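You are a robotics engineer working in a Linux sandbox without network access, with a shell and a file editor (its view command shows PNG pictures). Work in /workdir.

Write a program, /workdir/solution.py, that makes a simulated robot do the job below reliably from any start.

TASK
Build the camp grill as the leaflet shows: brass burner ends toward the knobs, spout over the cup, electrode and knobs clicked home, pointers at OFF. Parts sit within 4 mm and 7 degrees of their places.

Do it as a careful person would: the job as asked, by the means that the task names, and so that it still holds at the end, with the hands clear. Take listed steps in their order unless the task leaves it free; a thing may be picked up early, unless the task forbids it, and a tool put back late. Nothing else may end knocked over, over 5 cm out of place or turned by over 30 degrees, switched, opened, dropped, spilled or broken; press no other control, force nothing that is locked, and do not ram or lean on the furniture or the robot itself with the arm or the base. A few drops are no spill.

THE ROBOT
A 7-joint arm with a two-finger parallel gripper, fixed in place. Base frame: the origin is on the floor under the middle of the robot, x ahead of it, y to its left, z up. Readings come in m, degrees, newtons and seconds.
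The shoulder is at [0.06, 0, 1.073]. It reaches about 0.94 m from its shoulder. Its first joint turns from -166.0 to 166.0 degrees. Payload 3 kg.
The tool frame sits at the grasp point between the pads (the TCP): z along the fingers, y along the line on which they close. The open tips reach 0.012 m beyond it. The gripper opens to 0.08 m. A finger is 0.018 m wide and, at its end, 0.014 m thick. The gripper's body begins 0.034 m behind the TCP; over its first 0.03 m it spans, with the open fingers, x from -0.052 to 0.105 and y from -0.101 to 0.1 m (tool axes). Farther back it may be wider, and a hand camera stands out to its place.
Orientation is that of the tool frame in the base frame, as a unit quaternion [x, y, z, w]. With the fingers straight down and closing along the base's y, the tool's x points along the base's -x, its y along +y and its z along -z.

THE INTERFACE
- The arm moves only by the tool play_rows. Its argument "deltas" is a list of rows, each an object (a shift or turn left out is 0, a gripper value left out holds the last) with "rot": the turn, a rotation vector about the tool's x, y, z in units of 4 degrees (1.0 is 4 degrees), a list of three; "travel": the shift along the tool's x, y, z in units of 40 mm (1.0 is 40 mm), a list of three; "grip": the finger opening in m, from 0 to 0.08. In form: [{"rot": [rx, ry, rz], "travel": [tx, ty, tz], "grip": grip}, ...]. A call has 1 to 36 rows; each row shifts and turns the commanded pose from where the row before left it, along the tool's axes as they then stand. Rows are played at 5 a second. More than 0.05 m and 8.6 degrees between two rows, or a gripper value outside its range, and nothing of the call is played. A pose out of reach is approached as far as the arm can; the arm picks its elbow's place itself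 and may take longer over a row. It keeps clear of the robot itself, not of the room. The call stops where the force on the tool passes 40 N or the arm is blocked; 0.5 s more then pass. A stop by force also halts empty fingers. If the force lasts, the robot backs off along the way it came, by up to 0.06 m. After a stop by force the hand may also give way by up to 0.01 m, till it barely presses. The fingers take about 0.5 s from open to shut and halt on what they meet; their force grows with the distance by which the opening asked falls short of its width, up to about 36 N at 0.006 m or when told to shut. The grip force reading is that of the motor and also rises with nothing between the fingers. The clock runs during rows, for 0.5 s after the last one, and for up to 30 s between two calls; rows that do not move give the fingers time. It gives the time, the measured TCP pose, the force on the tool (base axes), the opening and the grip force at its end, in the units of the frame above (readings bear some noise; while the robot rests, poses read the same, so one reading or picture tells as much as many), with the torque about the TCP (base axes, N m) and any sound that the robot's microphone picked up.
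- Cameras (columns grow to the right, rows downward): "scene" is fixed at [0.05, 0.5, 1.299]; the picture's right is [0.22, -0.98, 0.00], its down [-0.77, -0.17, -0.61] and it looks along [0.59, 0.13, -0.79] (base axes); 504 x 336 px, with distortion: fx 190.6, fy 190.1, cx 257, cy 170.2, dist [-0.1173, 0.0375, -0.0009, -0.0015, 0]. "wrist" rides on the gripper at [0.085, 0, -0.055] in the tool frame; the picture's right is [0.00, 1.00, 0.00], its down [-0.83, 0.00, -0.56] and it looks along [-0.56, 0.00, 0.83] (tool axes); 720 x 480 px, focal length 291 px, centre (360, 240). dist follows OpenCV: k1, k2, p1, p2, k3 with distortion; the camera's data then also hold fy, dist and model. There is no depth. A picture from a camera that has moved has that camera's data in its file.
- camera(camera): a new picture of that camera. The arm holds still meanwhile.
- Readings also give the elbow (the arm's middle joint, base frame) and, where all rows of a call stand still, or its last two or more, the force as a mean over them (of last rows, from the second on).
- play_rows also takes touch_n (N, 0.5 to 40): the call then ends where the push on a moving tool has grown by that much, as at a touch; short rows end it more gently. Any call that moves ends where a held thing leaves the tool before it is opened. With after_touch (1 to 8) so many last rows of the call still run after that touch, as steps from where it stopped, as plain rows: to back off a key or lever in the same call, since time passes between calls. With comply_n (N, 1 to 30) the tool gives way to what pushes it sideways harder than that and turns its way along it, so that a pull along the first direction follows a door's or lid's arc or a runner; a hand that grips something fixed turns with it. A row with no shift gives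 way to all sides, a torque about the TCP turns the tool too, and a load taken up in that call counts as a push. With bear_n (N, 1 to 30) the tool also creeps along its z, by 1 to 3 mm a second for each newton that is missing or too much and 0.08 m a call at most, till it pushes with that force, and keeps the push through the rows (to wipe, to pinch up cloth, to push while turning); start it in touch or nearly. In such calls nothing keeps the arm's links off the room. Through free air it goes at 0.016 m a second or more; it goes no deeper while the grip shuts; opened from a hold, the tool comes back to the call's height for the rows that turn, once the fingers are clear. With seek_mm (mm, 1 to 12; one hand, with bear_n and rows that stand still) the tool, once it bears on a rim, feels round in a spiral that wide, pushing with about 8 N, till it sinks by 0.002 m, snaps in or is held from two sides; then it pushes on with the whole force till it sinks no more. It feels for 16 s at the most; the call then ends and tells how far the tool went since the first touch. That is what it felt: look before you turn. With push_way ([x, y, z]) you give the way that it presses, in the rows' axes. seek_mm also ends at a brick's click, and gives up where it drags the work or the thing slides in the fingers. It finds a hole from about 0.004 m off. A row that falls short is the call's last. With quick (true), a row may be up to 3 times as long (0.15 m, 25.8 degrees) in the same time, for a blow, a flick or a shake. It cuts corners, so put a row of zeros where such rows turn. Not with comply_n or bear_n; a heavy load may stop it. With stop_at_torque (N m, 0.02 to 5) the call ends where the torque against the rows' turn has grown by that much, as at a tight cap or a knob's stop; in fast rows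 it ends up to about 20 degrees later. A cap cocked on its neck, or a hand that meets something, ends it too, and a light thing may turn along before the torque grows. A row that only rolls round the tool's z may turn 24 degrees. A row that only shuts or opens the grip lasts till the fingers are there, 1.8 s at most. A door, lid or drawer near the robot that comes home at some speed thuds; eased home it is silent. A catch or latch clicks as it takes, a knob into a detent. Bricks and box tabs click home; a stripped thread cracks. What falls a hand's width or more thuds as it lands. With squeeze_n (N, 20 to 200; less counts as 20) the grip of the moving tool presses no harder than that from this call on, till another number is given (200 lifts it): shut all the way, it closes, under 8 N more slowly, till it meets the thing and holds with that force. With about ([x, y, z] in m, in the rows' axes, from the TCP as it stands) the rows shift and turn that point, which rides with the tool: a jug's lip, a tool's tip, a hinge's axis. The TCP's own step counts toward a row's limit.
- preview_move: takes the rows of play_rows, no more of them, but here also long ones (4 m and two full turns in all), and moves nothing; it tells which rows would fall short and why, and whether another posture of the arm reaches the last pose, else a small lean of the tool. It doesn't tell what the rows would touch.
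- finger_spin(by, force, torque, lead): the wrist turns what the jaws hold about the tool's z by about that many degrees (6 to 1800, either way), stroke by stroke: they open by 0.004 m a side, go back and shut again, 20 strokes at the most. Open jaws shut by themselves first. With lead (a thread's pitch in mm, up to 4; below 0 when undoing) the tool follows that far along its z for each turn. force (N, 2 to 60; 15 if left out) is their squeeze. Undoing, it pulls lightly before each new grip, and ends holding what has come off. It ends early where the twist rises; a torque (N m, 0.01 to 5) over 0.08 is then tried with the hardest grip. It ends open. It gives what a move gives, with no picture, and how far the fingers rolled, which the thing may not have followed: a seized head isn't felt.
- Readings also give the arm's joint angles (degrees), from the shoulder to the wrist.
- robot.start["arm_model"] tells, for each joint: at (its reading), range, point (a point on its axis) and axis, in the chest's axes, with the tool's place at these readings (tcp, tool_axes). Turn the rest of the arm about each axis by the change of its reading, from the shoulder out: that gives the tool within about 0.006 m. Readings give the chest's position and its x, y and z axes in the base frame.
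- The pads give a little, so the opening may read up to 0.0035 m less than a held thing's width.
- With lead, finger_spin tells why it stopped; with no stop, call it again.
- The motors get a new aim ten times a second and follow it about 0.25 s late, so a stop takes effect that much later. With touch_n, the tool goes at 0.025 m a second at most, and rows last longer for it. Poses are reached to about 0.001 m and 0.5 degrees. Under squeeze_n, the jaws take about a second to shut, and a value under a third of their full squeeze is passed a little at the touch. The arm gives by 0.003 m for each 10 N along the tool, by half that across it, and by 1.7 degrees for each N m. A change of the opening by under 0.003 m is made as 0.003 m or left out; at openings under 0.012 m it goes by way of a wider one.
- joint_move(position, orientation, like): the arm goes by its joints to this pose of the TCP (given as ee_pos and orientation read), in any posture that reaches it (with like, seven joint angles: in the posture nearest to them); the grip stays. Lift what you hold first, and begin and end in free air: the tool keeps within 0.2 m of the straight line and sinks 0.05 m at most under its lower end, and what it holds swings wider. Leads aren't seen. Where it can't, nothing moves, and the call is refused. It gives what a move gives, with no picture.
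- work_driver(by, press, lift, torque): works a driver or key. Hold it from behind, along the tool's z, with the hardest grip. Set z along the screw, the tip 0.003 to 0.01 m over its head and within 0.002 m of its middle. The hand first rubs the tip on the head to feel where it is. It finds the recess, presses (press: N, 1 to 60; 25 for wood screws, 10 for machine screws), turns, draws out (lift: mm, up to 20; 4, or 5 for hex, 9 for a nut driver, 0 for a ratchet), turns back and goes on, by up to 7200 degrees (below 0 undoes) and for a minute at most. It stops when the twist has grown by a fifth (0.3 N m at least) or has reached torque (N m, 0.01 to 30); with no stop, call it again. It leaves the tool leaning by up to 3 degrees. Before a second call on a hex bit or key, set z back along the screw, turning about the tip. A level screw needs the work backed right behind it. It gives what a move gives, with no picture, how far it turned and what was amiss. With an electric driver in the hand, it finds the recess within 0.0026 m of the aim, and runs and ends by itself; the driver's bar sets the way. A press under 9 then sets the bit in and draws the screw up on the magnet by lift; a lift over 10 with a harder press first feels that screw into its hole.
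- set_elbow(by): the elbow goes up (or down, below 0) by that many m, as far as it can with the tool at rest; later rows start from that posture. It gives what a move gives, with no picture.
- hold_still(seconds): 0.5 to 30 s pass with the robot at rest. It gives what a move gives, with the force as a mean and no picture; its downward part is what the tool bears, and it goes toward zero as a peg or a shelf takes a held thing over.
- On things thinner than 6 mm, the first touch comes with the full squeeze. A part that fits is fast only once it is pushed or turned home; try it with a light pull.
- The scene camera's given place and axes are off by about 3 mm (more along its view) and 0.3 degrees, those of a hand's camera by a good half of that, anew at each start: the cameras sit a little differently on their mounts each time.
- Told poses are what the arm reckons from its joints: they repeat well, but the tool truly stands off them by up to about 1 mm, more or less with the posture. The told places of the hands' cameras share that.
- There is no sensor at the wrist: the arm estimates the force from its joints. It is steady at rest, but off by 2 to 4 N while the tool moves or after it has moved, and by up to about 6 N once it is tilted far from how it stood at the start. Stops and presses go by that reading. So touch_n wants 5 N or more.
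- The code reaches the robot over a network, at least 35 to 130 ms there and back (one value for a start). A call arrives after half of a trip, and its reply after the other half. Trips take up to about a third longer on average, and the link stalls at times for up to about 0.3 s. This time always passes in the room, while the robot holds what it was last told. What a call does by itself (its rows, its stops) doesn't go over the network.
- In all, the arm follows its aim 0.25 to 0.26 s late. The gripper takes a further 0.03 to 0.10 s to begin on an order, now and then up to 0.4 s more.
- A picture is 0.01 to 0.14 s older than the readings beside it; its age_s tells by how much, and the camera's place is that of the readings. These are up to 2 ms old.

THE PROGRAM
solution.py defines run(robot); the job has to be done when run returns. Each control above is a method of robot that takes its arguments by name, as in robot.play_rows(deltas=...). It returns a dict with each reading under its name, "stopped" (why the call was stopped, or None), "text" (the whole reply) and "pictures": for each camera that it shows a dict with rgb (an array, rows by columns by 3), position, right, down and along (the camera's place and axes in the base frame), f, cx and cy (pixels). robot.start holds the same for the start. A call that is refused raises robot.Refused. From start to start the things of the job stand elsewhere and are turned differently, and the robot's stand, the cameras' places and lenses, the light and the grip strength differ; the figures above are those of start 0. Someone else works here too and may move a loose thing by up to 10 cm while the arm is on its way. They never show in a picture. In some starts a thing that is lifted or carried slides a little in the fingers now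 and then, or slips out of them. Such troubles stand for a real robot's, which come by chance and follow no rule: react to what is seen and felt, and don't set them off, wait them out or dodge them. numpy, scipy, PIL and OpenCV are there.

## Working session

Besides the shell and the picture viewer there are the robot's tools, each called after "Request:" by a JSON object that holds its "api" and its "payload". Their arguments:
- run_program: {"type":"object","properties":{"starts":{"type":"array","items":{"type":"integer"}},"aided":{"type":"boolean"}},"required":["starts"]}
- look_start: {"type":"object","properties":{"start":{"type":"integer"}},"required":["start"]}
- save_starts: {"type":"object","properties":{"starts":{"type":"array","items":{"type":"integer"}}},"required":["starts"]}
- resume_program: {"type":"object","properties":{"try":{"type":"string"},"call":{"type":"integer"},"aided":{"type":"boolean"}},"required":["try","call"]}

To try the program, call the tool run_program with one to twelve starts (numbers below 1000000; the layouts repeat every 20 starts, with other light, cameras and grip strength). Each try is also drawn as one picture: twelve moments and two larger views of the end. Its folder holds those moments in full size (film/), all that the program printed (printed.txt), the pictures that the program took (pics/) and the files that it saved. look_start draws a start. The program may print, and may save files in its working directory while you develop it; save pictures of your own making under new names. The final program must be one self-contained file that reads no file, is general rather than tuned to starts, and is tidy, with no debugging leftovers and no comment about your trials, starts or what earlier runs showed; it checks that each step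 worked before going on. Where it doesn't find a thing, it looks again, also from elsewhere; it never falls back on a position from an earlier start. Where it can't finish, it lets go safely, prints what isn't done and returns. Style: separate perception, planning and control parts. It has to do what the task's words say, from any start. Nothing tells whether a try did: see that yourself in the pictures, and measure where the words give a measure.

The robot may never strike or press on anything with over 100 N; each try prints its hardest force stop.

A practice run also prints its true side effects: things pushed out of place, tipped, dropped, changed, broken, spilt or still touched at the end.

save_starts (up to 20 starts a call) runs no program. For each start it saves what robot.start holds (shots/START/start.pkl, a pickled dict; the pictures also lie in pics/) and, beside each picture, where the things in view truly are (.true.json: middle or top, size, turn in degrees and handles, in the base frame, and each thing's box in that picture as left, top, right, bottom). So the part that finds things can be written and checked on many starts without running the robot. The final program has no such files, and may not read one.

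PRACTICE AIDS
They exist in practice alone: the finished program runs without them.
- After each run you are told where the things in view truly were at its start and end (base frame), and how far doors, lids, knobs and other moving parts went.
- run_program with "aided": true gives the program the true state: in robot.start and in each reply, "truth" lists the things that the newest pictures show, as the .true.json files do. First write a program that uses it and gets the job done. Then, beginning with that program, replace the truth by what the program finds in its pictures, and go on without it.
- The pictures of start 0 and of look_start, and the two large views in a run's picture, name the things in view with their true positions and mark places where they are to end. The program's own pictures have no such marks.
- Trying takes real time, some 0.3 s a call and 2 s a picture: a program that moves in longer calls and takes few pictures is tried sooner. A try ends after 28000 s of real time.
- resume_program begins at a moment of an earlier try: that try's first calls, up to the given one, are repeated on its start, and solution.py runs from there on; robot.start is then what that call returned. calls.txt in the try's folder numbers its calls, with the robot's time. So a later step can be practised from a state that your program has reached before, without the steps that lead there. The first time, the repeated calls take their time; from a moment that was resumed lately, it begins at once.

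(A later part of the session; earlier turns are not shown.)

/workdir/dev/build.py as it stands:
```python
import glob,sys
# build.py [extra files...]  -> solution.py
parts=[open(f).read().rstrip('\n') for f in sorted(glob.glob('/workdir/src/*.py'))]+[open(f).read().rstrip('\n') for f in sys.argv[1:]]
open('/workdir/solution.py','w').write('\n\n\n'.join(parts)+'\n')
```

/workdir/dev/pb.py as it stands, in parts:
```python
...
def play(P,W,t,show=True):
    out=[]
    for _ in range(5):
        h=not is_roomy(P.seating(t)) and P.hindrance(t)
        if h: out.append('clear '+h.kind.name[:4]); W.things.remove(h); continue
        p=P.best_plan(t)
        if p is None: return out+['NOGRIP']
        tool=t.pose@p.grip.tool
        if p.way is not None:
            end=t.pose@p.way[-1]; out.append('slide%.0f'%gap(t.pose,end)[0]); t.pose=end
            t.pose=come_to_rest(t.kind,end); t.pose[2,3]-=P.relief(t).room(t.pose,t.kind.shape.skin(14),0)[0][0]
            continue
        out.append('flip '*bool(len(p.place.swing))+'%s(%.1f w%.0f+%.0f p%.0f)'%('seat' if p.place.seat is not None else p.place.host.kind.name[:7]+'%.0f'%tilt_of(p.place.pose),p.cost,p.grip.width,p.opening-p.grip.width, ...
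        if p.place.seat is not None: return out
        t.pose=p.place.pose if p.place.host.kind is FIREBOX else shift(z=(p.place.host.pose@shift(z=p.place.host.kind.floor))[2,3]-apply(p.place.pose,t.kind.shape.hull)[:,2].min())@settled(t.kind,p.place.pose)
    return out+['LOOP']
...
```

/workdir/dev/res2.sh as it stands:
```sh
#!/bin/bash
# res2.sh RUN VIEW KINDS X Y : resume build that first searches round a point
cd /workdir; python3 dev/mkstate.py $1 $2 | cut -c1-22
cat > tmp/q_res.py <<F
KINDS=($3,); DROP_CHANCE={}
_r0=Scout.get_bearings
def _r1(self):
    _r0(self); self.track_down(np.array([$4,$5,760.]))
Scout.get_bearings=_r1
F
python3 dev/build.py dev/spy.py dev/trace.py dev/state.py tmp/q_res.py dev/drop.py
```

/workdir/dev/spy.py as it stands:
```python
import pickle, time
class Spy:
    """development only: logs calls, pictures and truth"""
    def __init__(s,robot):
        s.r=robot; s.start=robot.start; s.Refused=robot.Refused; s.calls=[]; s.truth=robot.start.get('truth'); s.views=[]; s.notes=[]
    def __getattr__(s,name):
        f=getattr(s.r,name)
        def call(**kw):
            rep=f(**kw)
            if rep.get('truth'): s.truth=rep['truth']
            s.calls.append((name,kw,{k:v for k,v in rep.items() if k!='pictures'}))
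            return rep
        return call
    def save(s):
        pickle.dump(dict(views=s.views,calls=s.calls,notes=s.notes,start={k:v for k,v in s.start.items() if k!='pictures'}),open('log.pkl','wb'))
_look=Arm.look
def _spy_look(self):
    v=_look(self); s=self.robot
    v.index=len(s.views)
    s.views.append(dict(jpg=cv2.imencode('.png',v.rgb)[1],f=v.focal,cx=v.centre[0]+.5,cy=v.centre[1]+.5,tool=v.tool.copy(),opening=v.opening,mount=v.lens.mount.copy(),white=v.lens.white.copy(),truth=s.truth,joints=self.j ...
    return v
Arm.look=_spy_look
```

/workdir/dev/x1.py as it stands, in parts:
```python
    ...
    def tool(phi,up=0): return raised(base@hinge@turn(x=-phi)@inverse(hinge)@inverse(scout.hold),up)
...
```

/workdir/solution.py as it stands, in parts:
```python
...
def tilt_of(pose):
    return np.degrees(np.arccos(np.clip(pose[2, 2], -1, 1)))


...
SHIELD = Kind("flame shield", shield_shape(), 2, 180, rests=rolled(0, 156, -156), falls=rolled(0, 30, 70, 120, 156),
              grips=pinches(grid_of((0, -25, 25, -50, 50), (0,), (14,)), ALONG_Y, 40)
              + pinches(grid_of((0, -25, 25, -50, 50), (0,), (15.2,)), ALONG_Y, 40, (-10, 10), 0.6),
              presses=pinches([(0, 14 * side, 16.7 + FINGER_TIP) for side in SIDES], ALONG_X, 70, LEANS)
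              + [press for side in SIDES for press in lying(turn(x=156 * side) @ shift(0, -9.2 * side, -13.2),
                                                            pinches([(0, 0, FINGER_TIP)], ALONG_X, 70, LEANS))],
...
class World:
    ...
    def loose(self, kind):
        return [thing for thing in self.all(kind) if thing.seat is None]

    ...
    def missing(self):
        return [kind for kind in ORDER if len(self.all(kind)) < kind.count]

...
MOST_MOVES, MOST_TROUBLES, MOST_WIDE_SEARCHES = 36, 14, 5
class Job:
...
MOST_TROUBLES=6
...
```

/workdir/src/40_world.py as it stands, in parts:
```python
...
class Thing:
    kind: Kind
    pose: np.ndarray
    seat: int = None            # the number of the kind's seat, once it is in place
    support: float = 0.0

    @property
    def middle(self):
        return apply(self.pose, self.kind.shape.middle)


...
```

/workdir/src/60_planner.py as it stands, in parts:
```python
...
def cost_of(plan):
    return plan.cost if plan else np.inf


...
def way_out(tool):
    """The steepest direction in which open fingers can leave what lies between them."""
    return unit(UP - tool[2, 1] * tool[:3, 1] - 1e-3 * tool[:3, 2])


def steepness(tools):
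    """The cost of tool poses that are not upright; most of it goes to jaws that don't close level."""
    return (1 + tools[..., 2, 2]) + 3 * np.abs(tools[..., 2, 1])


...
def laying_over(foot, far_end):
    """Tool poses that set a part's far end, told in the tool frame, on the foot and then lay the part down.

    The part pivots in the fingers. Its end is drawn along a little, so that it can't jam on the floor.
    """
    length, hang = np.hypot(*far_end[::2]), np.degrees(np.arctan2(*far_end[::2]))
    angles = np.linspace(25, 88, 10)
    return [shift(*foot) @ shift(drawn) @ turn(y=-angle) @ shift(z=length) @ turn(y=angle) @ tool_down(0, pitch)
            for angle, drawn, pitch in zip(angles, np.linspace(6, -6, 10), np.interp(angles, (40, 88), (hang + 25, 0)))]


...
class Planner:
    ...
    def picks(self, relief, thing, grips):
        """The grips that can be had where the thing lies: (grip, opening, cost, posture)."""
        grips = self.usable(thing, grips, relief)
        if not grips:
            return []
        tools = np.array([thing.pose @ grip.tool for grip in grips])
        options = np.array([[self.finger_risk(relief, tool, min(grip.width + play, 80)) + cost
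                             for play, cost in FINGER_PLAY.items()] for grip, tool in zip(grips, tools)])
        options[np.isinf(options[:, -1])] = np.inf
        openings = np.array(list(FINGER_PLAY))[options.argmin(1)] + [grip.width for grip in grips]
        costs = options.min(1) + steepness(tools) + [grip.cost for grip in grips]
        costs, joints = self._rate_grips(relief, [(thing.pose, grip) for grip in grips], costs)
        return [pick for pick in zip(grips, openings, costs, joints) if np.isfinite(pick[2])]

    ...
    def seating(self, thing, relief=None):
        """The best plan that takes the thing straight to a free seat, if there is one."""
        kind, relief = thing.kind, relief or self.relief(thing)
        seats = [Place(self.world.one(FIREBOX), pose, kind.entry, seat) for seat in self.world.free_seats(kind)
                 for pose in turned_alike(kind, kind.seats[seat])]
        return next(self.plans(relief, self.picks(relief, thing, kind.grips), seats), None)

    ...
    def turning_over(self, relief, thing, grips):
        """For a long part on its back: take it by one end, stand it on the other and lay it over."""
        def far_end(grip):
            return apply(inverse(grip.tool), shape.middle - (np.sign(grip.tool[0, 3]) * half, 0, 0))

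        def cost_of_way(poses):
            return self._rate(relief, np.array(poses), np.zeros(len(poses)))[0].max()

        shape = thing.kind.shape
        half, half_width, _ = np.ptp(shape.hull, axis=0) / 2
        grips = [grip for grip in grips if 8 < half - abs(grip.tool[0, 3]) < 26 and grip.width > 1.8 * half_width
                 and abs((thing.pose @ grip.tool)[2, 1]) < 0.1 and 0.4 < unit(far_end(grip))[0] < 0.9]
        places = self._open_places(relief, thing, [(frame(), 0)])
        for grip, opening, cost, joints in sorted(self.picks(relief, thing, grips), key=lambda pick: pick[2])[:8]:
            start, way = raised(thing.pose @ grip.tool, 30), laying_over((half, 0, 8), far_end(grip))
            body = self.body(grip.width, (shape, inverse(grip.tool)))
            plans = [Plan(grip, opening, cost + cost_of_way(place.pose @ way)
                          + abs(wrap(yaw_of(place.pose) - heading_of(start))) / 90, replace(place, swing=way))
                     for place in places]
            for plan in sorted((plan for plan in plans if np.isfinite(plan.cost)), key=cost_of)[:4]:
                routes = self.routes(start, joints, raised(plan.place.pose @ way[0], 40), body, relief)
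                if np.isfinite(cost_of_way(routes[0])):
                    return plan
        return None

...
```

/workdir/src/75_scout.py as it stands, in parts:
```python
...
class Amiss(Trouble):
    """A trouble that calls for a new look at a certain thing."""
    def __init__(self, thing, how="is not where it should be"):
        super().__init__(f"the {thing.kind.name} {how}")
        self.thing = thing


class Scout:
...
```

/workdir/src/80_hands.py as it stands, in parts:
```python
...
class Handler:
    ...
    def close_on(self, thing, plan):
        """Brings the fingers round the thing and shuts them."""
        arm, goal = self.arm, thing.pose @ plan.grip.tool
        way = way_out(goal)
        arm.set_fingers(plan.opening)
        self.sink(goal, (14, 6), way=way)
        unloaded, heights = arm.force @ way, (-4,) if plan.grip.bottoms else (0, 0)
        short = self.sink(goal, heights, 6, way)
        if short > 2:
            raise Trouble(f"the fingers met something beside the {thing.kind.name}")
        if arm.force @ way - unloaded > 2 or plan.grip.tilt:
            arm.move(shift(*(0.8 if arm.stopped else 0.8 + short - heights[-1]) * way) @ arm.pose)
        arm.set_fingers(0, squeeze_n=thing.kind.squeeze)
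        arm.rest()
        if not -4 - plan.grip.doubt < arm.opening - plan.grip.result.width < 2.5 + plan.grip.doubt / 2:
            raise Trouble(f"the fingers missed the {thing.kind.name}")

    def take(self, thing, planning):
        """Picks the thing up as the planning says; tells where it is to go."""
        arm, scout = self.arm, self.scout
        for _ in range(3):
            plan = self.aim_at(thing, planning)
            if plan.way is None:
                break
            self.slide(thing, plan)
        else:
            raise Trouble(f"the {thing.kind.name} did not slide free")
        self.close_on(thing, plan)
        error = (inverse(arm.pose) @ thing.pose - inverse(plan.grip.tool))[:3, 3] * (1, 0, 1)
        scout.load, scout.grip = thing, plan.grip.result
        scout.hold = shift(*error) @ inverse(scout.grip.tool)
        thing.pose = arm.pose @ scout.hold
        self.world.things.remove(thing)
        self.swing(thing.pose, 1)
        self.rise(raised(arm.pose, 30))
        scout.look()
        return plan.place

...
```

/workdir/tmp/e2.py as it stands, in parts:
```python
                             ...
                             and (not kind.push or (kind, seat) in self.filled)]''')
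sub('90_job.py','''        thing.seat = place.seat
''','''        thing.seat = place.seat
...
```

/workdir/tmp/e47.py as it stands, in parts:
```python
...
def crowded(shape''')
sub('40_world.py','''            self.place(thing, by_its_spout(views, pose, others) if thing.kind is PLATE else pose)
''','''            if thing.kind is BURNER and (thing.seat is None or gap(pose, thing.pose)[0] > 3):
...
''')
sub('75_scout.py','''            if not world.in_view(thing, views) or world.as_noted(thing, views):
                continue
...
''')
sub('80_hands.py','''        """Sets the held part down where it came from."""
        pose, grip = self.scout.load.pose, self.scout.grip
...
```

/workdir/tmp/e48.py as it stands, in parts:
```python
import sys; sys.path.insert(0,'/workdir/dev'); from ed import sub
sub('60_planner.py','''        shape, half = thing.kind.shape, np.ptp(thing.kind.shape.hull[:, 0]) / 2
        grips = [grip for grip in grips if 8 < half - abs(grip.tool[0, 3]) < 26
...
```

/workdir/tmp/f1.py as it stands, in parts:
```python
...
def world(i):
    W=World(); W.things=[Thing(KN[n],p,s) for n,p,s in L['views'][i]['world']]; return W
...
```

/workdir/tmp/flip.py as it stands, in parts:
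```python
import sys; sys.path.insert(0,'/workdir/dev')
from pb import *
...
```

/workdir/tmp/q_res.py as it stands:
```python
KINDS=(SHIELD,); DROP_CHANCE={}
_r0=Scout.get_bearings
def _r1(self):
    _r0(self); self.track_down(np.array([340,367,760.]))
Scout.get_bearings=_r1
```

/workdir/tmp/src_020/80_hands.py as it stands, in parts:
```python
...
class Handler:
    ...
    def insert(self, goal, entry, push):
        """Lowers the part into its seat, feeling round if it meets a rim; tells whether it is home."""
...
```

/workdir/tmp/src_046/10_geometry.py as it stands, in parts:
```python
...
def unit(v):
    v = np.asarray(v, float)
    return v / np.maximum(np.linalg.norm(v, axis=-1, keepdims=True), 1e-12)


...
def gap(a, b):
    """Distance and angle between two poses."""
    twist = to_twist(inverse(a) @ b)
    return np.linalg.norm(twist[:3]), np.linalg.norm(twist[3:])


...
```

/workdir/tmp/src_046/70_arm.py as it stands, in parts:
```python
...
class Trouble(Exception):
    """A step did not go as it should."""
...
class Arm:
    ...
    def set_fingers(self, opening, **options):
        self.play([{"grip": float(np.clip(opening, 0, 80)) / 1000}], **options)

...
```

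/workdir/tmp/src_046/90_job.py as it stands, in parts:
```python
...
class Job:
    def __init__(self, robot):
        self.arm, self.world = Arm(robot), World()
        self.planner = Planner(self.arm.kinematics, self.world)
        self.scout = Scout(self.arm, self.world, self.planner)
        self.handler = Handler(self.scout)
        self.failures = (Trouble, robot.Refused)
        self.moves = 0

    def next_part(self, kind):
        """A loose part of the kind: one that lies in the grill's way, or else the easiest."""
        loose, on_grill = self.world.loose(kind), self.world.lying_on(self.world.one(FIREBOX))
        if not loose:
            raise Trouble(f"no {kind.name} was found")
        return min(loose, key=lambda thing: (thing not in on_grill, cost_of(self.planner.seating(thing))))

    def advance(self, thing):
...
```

```bash
cd /workdir; grep -v "refit \(fire\|leaf\|plate\|burner\|long\|short\|cook\|elec\|knob\|grease\)" runs/048_start12/trace.txt | cut -c1-230 | head -80
```

```text
[6|v0] unwound [48.  4. -3. 99.  0. 76. -0.] None
[19|v3] stray flame shield [('0.77', array([339.8, 367.1, 802.4]), '-54 152'), ('0.34', array([342.2, 433.6, 794.1]), '-53 20'), ('0.15', array([309.8, 351.4, 818.8]), '-54 18')] TRUE [([0.34, 0.367, 0.802], -54.0, 153), ([0.573, 
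[32|v6] stray flame shield [('0.75', array([339.8, 367. , 802.5]), '-54 152')] TRUE [([0.34, 0.367, 0.802], -54.0, 153), ([0.573, 0.191, 0.753], -45.0, 0)]
[32|v6] refit flame shield 0.83 [ 0.4  0.2  0.1  0.   0.  -0.3] z744.1
[32|v6] refit flame shield 0.78 [-0.1 -0.1  0.1 -0.   0.  -0. ] z810.8
[40|v8] refit flame shield 0.81 [ 0.2  0.   0.1 -0.  -0.  -0. ] z810.7
[40|v8] plan flame shield ('10.3 o54.8 w40.8', array([96.4,  2.7, -1.7]), 'h-54', 'p45', None, ('burner tray', None, 0))
[40|v8] hindrance None
[40|v8] plan flame shield ('10.3 o54.8 w40.8', array([96.4,  2.7, -1.7]), 'h-54', 'p45', None, ('burner tray', None, 0))
[44|v9] refit flame shield 0.78 [-0.1  0.   0.2 -0.  -0.   0. ] z810.6
[44|v9] plan flame shield ('10.3 o54.8 w40.8', array([96.4,  2.7, -1.7]), 'h-54', 'p45', None, ('burner tray', None, 0))
[48|v10] refit flame shield 0.77 [ 0.2 -0.3  0.1 -0.  -0.  -0. ] z810.5
[48|v10] plan flame shield ('10.3 o54.8 w40.8', array([96.4,  2.8, -1.8]), 'h-54', 'p45', None, ('burner tray', None, 0))
[51|v10] sink 6 err [ 0.2 -0.   5.2] [-0.3 -0.1  0.2] F [-1.4 -1.3 -0.2] None
[53|v10] sink 0 err [ 0.2 -0.1  0.6] [ 0.1  0.2 -0.1] F [-1.  -0.6 -0.5] None
[55|v10] closed o40.3 F [-0.9 -0.7 -0.5]
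[58|v11] hold 0.63 [-1.4  0.2  1.8  1.1 -8.1 -0.2] o40.3 F [-0.7 -0.3 -1.1]
[60|v11] >> a part slipped from the fingers
[60|v11] RECOVER a part slipped from the fingers None [392.9 295.6 932.8] stopped in row 4: the held thing left the tool; the commanded pose is now the measured one
[76|v14] stray flame shield [('0.80', array([337.7, 350.9, 804.3]), '124 149'), ('0.22', array([313.1, 338.1, 811.5]), '124 62'), ('0.11', array([558.6, 205.2, 755. ]), '134 5')] TRUE [([0.338, 0.351, 0.804], -56.0, 150), ([0.573,
[88|v17] stray flame shield [('0.78', array([337.6, 350.8, 804.4]), '124 150')] TRUE [([0.338, 0.351, 0.804], -56.0, 150), ([0.573, 0.191, 0.753], -45.0, 0)]
[88|v17] refit flame shield 0.80 [-0.4 -0.4 -0.   0.   0.   0.3] z744.1
[88|v17] refit flame shield 0.79 [ 0.1 -0.   0.2 -0.  -0.   0. ] z812.4
[96|v19] refit flame shield 0.78 [-0.3 -0.   0.2 -0.   0.  -0. ] z812.3
[96|v19] plan flame shield ('10.1 o53.7 w39.7', array([-95.8,  -2. ,   8.5]), 'h-56', 'p30', None, ('burner tray', None, 0))
[96|v19] hindrance None
[96|v19] plan flame shield ('10.1 o53.7 w39.7', array([-95.8,  -2. ,   8.5]), 'h-56', 'p30', None, ('burner tray', None, 0))
[100|v20] refit flame shield 0.77 [ 0.1 -0.4 -0.1 -0.   0.   0. ] z812.3
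[100|v20] plan flame shield ('10.1 o53.7 w39.7', array([-95.8,  -1.9,   8.5]), 'h-56', 'p30', None, ('burner tray', None, 0))
[104|v21] refit flame shield 0.77 [-0.1  0.1  0.3 -0.   0.   0. ] z812.1
[104|v21] plan flame shield ('10.1 o53.7 w39.7', array([-95.8,  -1.9,   8.5]), 'h-56', 'p30', None, ('burner tray', None, 0))
[107|v21] sink 6 err [ 0.5 -0.1  6.3] [0.5 0.2 0.2] F [-1.2  0.2 -1. ] None
[109|v21] sink 0 err [-0.  -0.9 -0.1] [-0.1  0.   0. ] F [-1.7  0.5 -0.4] None
[111|v21] closed o40.0 F [-1.5  0.5 -0.2]
[114|v22] hold 0.84 [-0.2 -0.1 -0.2 -0.3 -0.1  0.2] o40.0 F [-0.2  0.1 -1.2]
[118|v22] q [ 148   -7 -151  135   60   80 -142]
[120|v22] sink 0 err [ 0.3 -0.4  0.1] [-0.2 -0.1 -0. ] F [-1.  -0.4 -2.9] None
[121|v22] >> a part slipped from the fingers
[121|v22] RECOVER a part slipped from the fingers None [498.5 106.4 919.8] stopped in row 6: the held thing left the tool; the commanded pose is now the measured one
[128|v22] unwound [47.  4. -2. 99. -0. 77.  0.] None
[141|v25] stray flame shield [('0.82', array([467.9, 108.7, 752.3]), '103 156'), ('0.29', array([575.9, 188.6, 750.5]), '135 147'), ('0.03', array([412.1, 235.9, 749.8]), '-135 18')] TRUE [([0.468, 0.109, 0.753], -77.0, 156), ([0.
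[152|v27] q [ -21   13   34  144  -11   37 -170]
[154|v28] stray flame shield [('0.77', array([467.9, 109. , 752.9]), '103 156')] TRUE [([0.468, 0.109, 0.753], -77.0, 156), ([0.573, 0.191, 0.753], -45.0, 0)]
[154|v28] refit flame shield 0.95 [ 0.5  0.1 -0.3  0.   0.   0. ] z743.8
[154|v28] refit flame shield 0.83 [-0.  -0.3  0.3 -0.   0.   0. ] z761.1
[162|v30] refit flame shield 0.92 [-0.  -0.1  0.2  0.  -0.  -0. ] z744.0
[162|v30] refit flame shield 0.86 [ 0.4  0.2 -0.2  0.   0.  -0. ] z761.3
[162|v30] plan flame shield None
[162|v30] hindrance None
[162|v30] plan flame shield None
[162|v30] >> the flame shield can't be gripped where it lies
[162|v30] RECOVER the flame shield can't be gripped where it lies None [576.4 200.6 843. ] None
[178|v33] refit flame shield 0.91 [-0.1  0.1 -0.1  0.   0.  -0. ] z743.8
[178|v33] refit flame shield 0.78 [-0.4 -0.1  0.1 -0.  -0.  -0. ] z761.2
[178|v33] >> WRITTEN OFF flame shield
[178|v33] RECOVER WRITTEN OFF flame shield None [571.3 209.9 896.2] None
[194|v36] refit flame shield 0.95 [-0.1  0.1 -0.   0.   0.  -0. ] z743.8
[194|v36] refit flame shield 0.77 [-0.2 -0.  -0.   0.  -0.   0. ] z761.2
[208|v39] refit flame shield 0.79 [-0.7 -0.1 -0.1  0.   0.  -0.1] z743.7
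[208|v39] refit flame shield 0.73 [-0.6  0.5  0.3 -0.  -0.   0. ] z761.1
[208|v39] >> the grill is built
[208|v39] cpu 313
```

View /workdir/runs/048_start12/film.png

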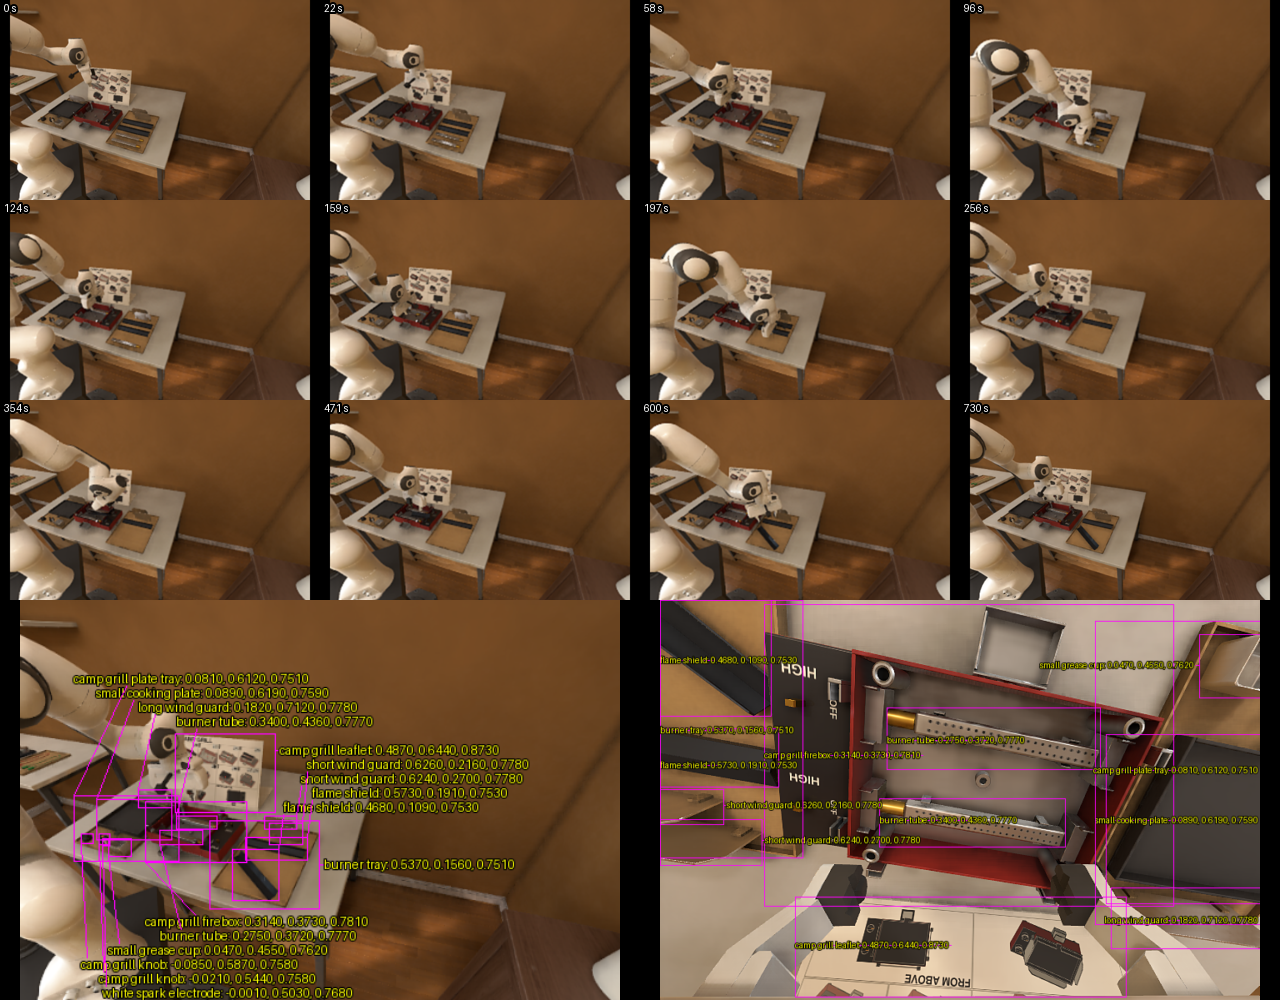

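```bash
cd /workdir; cat > tmp/e49.py <<'E'
import sys; sys.path.insert(0,'/workdir/dev'); from ed import sub
sub('60_planner.py','''                 and abs((thing.pose @ grip.tool)[2, 1]) < 0.1 and 0.4 < unit(far_end(grip))[0] < 0.9]
''','''                 and abs(grip.tool[1, 1]) > 0.97 and 0.4 < unit(far_end(grip))[0] < 0.97]
''')
sub('60_planner.py','''    angles = np.linspace(25, 88, 10)
''','''    angles = np.linspace(20, 88, 10)
''')
sub('60_planner.py','(hang + 25, 0)','(hang + 20, 0)')
sub('40_world.py','''    support: float = 0.0
''','''    support: float = 0.0
    troubles: int = 0           # how often it was found amiss or could not be gripped
''')
sub('90_job.py','''        """A loose part of the kind: one that lies in the grill's way, or else the easiest."""
''','''        """The least troublesome loose part of the kind: one that lies in the grill's way, or else the easiest."""
''')
sub('90_job.py','''key=lambda thing: (thing not in on_grill, cost_of(self.planner.seating(thing))))
''','''key=lambda thing: (thing.troubles // 2, thing not in on_grill,
                                             cost_of(self.planner.seating(thing))))
''')
sub('75_scout.py','''        self.thing = thing
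''','''        self.thing = thing
        thing.troubles += 1
''')
E
python3 tmp/e49.py; python3 dev/build.py; python3 dev/lint.py; cd dev; export OMP_NUM_THREADS=1; sed -i 's/for _ in range(5):/for _ in range(3):/' pb.py; sed -i 's/\[:10\]/[:8]/' ../tmp/flip.py; timeout 570 python3 ../tmp/flip.py
```

```text
unknown attrs set()
long lines 0 lines 2657
28
026_13_2 0 [610. 145. 753.] flip burner 0(9.4 w41+14 p19) seat(0.9 w40+14 p0) 5s
026_13_2 1 [581. 150. 753.] burner 156(18.5 w5+14 p15) flip burner 0(10.1 w41+14 p19) seat(0.9 w40+14 p0) 17s
026_13_4 0 [551. 168. 753.] flip burner 0(10.7 w41+14 p19) seat(0.9 w40+14 p0) 5s
026_13_4 1 [581. 150. 753.] flip burner 0(10.0 w41+14 p19) seat(0.9 w40+14 p0) 5s
026_16_3 0 [512. 141. 753.] flip burner 0(10.1 w41+14 p19) seat(0.7 w40+14 p0) 5s
026_16_3 1 [543. 121. 753.] flip burner 0(9.4 w41+14 p32) seat(0.7 w40+14 p0) 5s
026_18_4 0 [618. 101. 753.] flip burner 0(10.1 w41+14 p19) seat(0.9 w40+14 p0) 5s
026_18_4 1 [650.  82. 753.] flip burner 0(9.9 w41+14 p19) seat(0.9 w40+14 p0) 5s
027_12_3 0 [538. 152. 753.] flip burner 0(9.4 w41+14 p19) seat(0.5 w40+14 p0) 5s
027_12_3 1 [509. 155. 753.] flip burner 0(11.1 w41+14 p19) seat(0.7 w40+14 p0) 5s
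027_15_0 0 [685. 226. 753.] flip burner 0(9.4 w41+14 p19) seat(0.7 w40+14 p0) 5s
027_15_0 1 [655. 227. 753.] flip burner 0(9.0 w41+14 p19) seat(0.7 w40+14 p0) 5s
027_17_3 0 [571. 119. 753.] flip burner 0(9.4 w41+14 p19) seat(0.5 w40+14 p0) 5s
027_17_3 1 [543. 122. 753.] flip burner 0(9.4 w41+14 p32) seat(0.7 w40+14 p0) 5s
027_1_3 0 [677. 151. 753.] flip burner 0(9.4 w41+14 p19) seat(0.4 w40+14 p0) 5s
027_1_3 1 [649. 154. 753.] burner 156(18.7 w5+14 p15) flip burner 0(9.1 w41+14 p19) seat(0.7 w40+14 p0) 16s
```

```bash
cd /workdir; cat >> dev/res2.sh <<'E'
cat >> solution.py <<F
MOST_MOVES=3; MOST_TROUBLES=3
Job.undone=lambda s:[SHIELD] if any(tilt_of(t.pose)>20 for t in s.world.loose(SHIELD)) or SHIELD in s.world.missing() else []
Job.inspect=lambda s:None
Job.next_part=lambda s,k:max(s.world.loose(SHIELD),key=lambda t:tilt_of(t.pose))
F
E
bash dev/res2.sh 046_start12 25 SHIELD 340 367
```

```text
resume at call 145 [('
```

Request:
{"api": "resume_program", "payload": {"try": "046_start12", "call": 145, "aided": true}}

```text
start 12: the program ran to its end; ended at 408 s after 70 calls; force stops 0; side effects: none; picture: runs/049_start12/film.png
truly, at the start (base frame, m): camp grill firebox middle [0.314, 0.373, 0.781], turned -45.0 degrees; burner tube middle [0.444, 0.062, 0.752], turned -45.0 degrees; flame shield middle [0.523, 0.141, 0.753], turned -45.0 degrees; burner tube middle [0.48, 0.098, 0.752], turned -45.0 degrees; flame shield middle [0.573, 0.191, 0.753], turned -45.0 degrees; long wind guard middle [0.182, 0.712, 0.778], turned -45.0 degrees; short wind guard middle [0.624, 0.27, 0.778], turned -45.0 degrees; short wind guard middle [0.626, 0.216, 0.778], turned -45.0 degrees; small grease cup middle [0.047, 0.455, 0.762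], turned -45.0 degrees; small cooking plate middle [0.089, 0.619, 0.759], turned -45.0 degrees; camp grill knob middle [-0.085, 0.587, 0.758], turned -45.0 degrees; camp grill knob middle [-0.021, 0.544, 0.758], turned 128.0 degrees; white spark electrode middle [-0.001, 0.503, 0.768], turned -45.0 degrees; camp grill leaflet middle [0.487, 0.644, 0.873], turned -41.0 degrees; camp grill plate tray middle [0.081, 0.612, 0.751], turned -45.0 degrees
truly, at the end (base frame, m): camp grill firebox middle [0.314, 0.373, 0.781], turned -45.0 degrees; burner tube middle [0.275, 0.372, 0.777], turned -45.0 degrees; flame shield middle [0.502, 0.11, 0.753], turned -45.0 degrees; flame shield middle [0.573, 0.191, 0.753], turned -45.0 degrees; short wind guard middle [0.624, 0.27, 0.778], turned -45.0 degrees; short wind guard middle [0.626, 0.216, 0.778], turned -45.0 degrees; small grease cup middle [0.047, 0.455, 0.762], turned -45.0 degrees; small cooking plate middle [0.089, 0.619, 0.759], turned -45.0 degrees; burner tray middle [0.537, 0.156, 0.751], turned -45.0 degrees
flame shield down | grill is built
```

```bash
cd /workdir; grep -v "refit \(fire\|leaf\|plate\|burner\|long\|short\|cook\|elec\|knob\|grease\)" runs/049_start12/trace.txt | cut -c1-200 | tail -n +8 | head -40
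```

```text
[40|v8] plan flame shield ('10.2 o55.8 w41.8', array([97.7, -0.1,  4.9]), 'h-54', 'p12', None, ('burner tray', None, 0))
[40|v8] hindrance None
[40|v8] plan flame shield ('10.2 o55.8 w41.8', array([97.7, -0.1,  4.9]), 'h-54', 'p12', None, ('burner tray', None, 0))
[44|v9] refit flame shield 0.80 [ 0.1  0.   0.4  0.   0.  -0.1] z810.5
[44|v9] plan flame shield ('9.5 o55.7 w41.7', array([97.1, -0.4,  6.5]), 'h-54', 'p19', None, ('burner tray', None, 0))
[48|v10] refit flame shield 0.79 [ 0.3 -0.3  0.5  0.  -0.   0. ] z810.0
[48|v10] plan flame shield ('9.5 o55.7 w41.7', array([97.1, -0.4,  6.4]), 'h-54', 'p19', None, ('burner tray', None, 0))
[51|v10] sink 6 err [0.8 0.5 5.7] [-0.1  0.3 -0.2] F [-1.7  0.1  0.7] None
[53|v10] sink 0 err [0.1 0.4 0.2] [ 0.1 -0.4 -0.1] F [-1.7  0.1  0.9] None
[55|v10] closed o40.6 F [-1.8  0.1  0.7]
[58|v11] hold 0.29 [-0. -0.  0.  0.  0.  0.] o40.6 F [-1.2  0.4 -0.9]
[62|v11] q [ 144  -24 -144  120   38  100 -144]
[64|v11] sink 0 err [0.5 0.1 1.7] [-0.1 -0.1  0.2] F [-1.7  0.3 -0.5] stopped in row 7: the force on
[70|v12] refit flame shield 0.88 [-7.1 -0.2 -0.3  0.  -0.  -0.2] z744.1
[70|v12] >> flame shield set down on the way
[70|v12] >> the grill is built
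[70|v12] cpu 104
```

```bash
cd /workdir; bash dev/res2.sh 046_start3 25 SHIELD 656 267
```

```text
resume at call 151 [('
```

Request:
{"api": "resume_program", "payload": {"try": "046_start3", "call": 151, "aided": true}}

```text
start 3: the program ran to its end; ended at 420 s after 67 calls; force stops 0; side effects: none; picture: runs/050_start3/film.png
truly, at the start (base frame, m): camp grill firebox middle [0.456, 0.449, 0.781], turned 139.0 degrees; burner tube middle [0.586, 0.133, 0.752], turned -45.0 degrees; flame shield middle [0.665, 0.212, 0.753], turned -45.0 degrees; burner tube middle [0.622, 0.169, 0.752], turned -45.0 degrees; flame shield middle [0.714, 0.261, 0.753], turned -45.0 degrees; long wind guard middle [0.323, 0.783, 0.778], turned -45.0 degrees; short wind guard middle [0.765, 0.341, 0.778], turned -45.0 degrees; short wind guard middle [0.767, 0.286, 0.778], turned -45.0 degrees; small grease cup middle [0.189, 0.525, 0.762], turned -45.0 degrees; small cooking plate middle [0.231, 0.69, 0.759], turned -45.0 degrees; camp grill knob middle [0.057, 0.658, 0.758], turned -45.0 degrees; camp grill knob middle [0.102, 0.612, 0.758], turned -45.0 degrees; white spark electrode middle [0.141, 0.573, 0.768], turned -45.0 degrees; camp grill plate tray middle [0.223, 0.682, 0.751], turned -45.0 degrees
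truly, at the end (base frame, m): camp grill firebox middle [0.456, 0.449, 0.781], turned 139.0 degrees; burner tube middle [0.493, 0.452, 0.777], turned 138.0 degrees; flame shield middle [0.637, 0.192, 0.753], turned -75.0 degrees; burner tube middle [0.434, 0.385, 0.777], turned 139.0 degrees; flame shield middle [0.716, 0.262, 0.753], turned -45.0 degrees; long wind guard middle [0.323, 0.783, 0.778], turned -45.0 degrees; short wind guard middle [0.766, 0.341, 0.778], turned -45.0 degrees; short wind guard middle [0.768, 0.287, 0.778], turned -45.0 degrees; small grease cup middle [0.189, 0.525, 0.762], turned -45.0 degrees; small cooking plate middle [0.231, 0.69, 0.759], turned -45.0 degrees; camp grill knob middle [0.057, 0.658, 0.758], turned -45.0 degrees; camp grill knob middle [0.102, 0.612, 0.758], turned -45.0 degrees; burner tray middle [0.68, 0.227, 0.751], turned -45.0 degrees
flame shield down | grill is built
```

```bash
cd /workdir; grep -v "refit \(fire\|leaf\|plate\|burner\|long\|short\|cook\|elec\|knob\|grease\)" runs/050_start3/trace.txt | cut -c1-200 | head -40
```

```text
[15|v3] stray flame shield [('0.78', array([656.4, 266.9, 758. ]), '125 156'), ('-0.01', array([713. , 264. , 753.7]), '-45 2'), ('-0.11', array([568.8,  99.7, 767.8]), '-45 22')] TRUE [([0.656, 0.267
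[28|v6] stray flame shield [('0.74', array([656.3, 266.8, 758.7]), '125 156')] TRUE [([0.656, 0.267, 0.758], -55.0, 156), ([0.715, 0.261, 0.753], -45.0, 0)]
[28|v6] refit flame shield 0.88 [-0.8 -0.5 -0.4  0.  -0.   0.1] z743.6
[28|v6] refit flame shield 0.79 [ 0.  -0.2  0.6 -0.   0.   0. ] z766.8
[36|v8] refit flame shield 0.86 [-0.1 -0.   0.1  0.   0.   0. ] z743.7
[36|v8] refit flame shield 0.78 [-0.6 -0.1  0.8 -0.  -0.  -0. ] z766.0
[36|v8] plan flame shield ('9.6 o54.9 w40.9', array([-93.9,   2.1,  -5.3]), 'h-55', 'p19', None, ('burner tray', None, 0))
[36|v8] hindrance None
[36|v8] plan flame shield ('9.6 o54.9 w40.9', array([-93.9,   2.1,  -5.3]), 'h-55', 'p19', None, ('burner tray', None, 0))
[40|v9] refit flame shield 0.82 [-0.2 -0.1  0.2  0.  -0.   0. ] z765.9
[40|v9] plan flame shield ('9.6 o54.9 w40.9', array([-93.9,   2.1,  -5.3]), 'h-55', 'p19', None, ('burner tray', None, 0))
[44|v10] refit flame shield 0.80 [-0.2 -0.1  0.   0.  -0.   0. ] z765.8
[44|v10] plan flame shield ('9.6 o54.9 w40.9', array([-93.9,   2.1,  -5.3]), 'h-55', 'p19', None, ('burner tray', None, 0))
[47|v10] sink 6 err [-1.2 -1.   5.9] [0.  0.1 0. ] F [0.1 0.7 1.3] None
[49|v10] sink 0 err [ 0.1  0.5 -0.1] [0.2 0.  0.1] F [ 0.1 -2.   3.2] None
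[52|v10] closed o40.3 F [ 0.6 -0.8  1.8]
[55|v11] hold 0.33 [ 0.   0.4  0.   0.1 -9.9 -0.6] o40.3 F [ 0.3  0.7 -0.6]
[59|v11] q [ -21   39   27  104   71   90 -137]
[61|v11] sink 0 err [ 0.7  0.4 -0.4] [ 0.1 -0.4  0.2] F [ 0.7 -0.2  2.9] None
[67|v12] refit flame shield 0.66 [ 3.2 -0.7 -0.2  0.  -0.   0.2] z743.8
[67|v12] >> flame shield set down on the way
[67|v12] >> the grill is built
[67|v12] cpu 89
```

```bash
cd /workdir; cat > tmp/e50.py <<'E'
import sys; sys.path.insert(0,'/workdir/dev'); from ed import sub
sub('40_world.py','''could not be gripped
''','''could not be gripped
    missed: tuple = ()          # the grips that have failed since it was last held
''')
sub('60_planner.py','''        costs = options.min(1) + steepness(tools) + [grip.cost for grip in grips]
''','''        costs = options.min(1) + steepness(tools) + [
            grip.cost + sum(max(gap(grip.tool, missed.tool)) < 10 for missed in thing.missed) for grip in grips]
''')
sub('80_hands.py','''        way = way_out(goal)
        arm.set_fingers(plan.opening)
''','''        way = way_out(goal)
        thing.missed += (plan.grip,)
        arm.set_fingers(plan.opening)
''')
sub('80_hands.py','''            raise Trouble(f"the fingers met something beside the {thing.kind.name}")
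''','''            raise Amiss(thing, "has something in the fingers' way")
''')
sub('80_hands.py','''            raise Trouble(f"the fingers missed the {thing.kind.name}")
''','''            raise Amiss(thing, "did not come between the fingers")
        thing.missed = ()
''')
sub('80_hands.py','''            raise Trouble(f"the {thing.kind.name} did not slide free")
''','''            raise Amiss(thing, "did not slide free")
''')
sub('90_job.py','(Trouble, robot.Refused)','(Trouble, robot.Refused, ValueError, IndexError)')
E
python3 tmp/e50.py; python3 dev/build.py; python3 dev/lint.py; python3 dev/build.py dev/spy.py dev/trace.py; rm -rf tmp/src_050; cp -r src tmp/src_050
```

```text
unknown attrs set()
long lines 0 lines 2661
```

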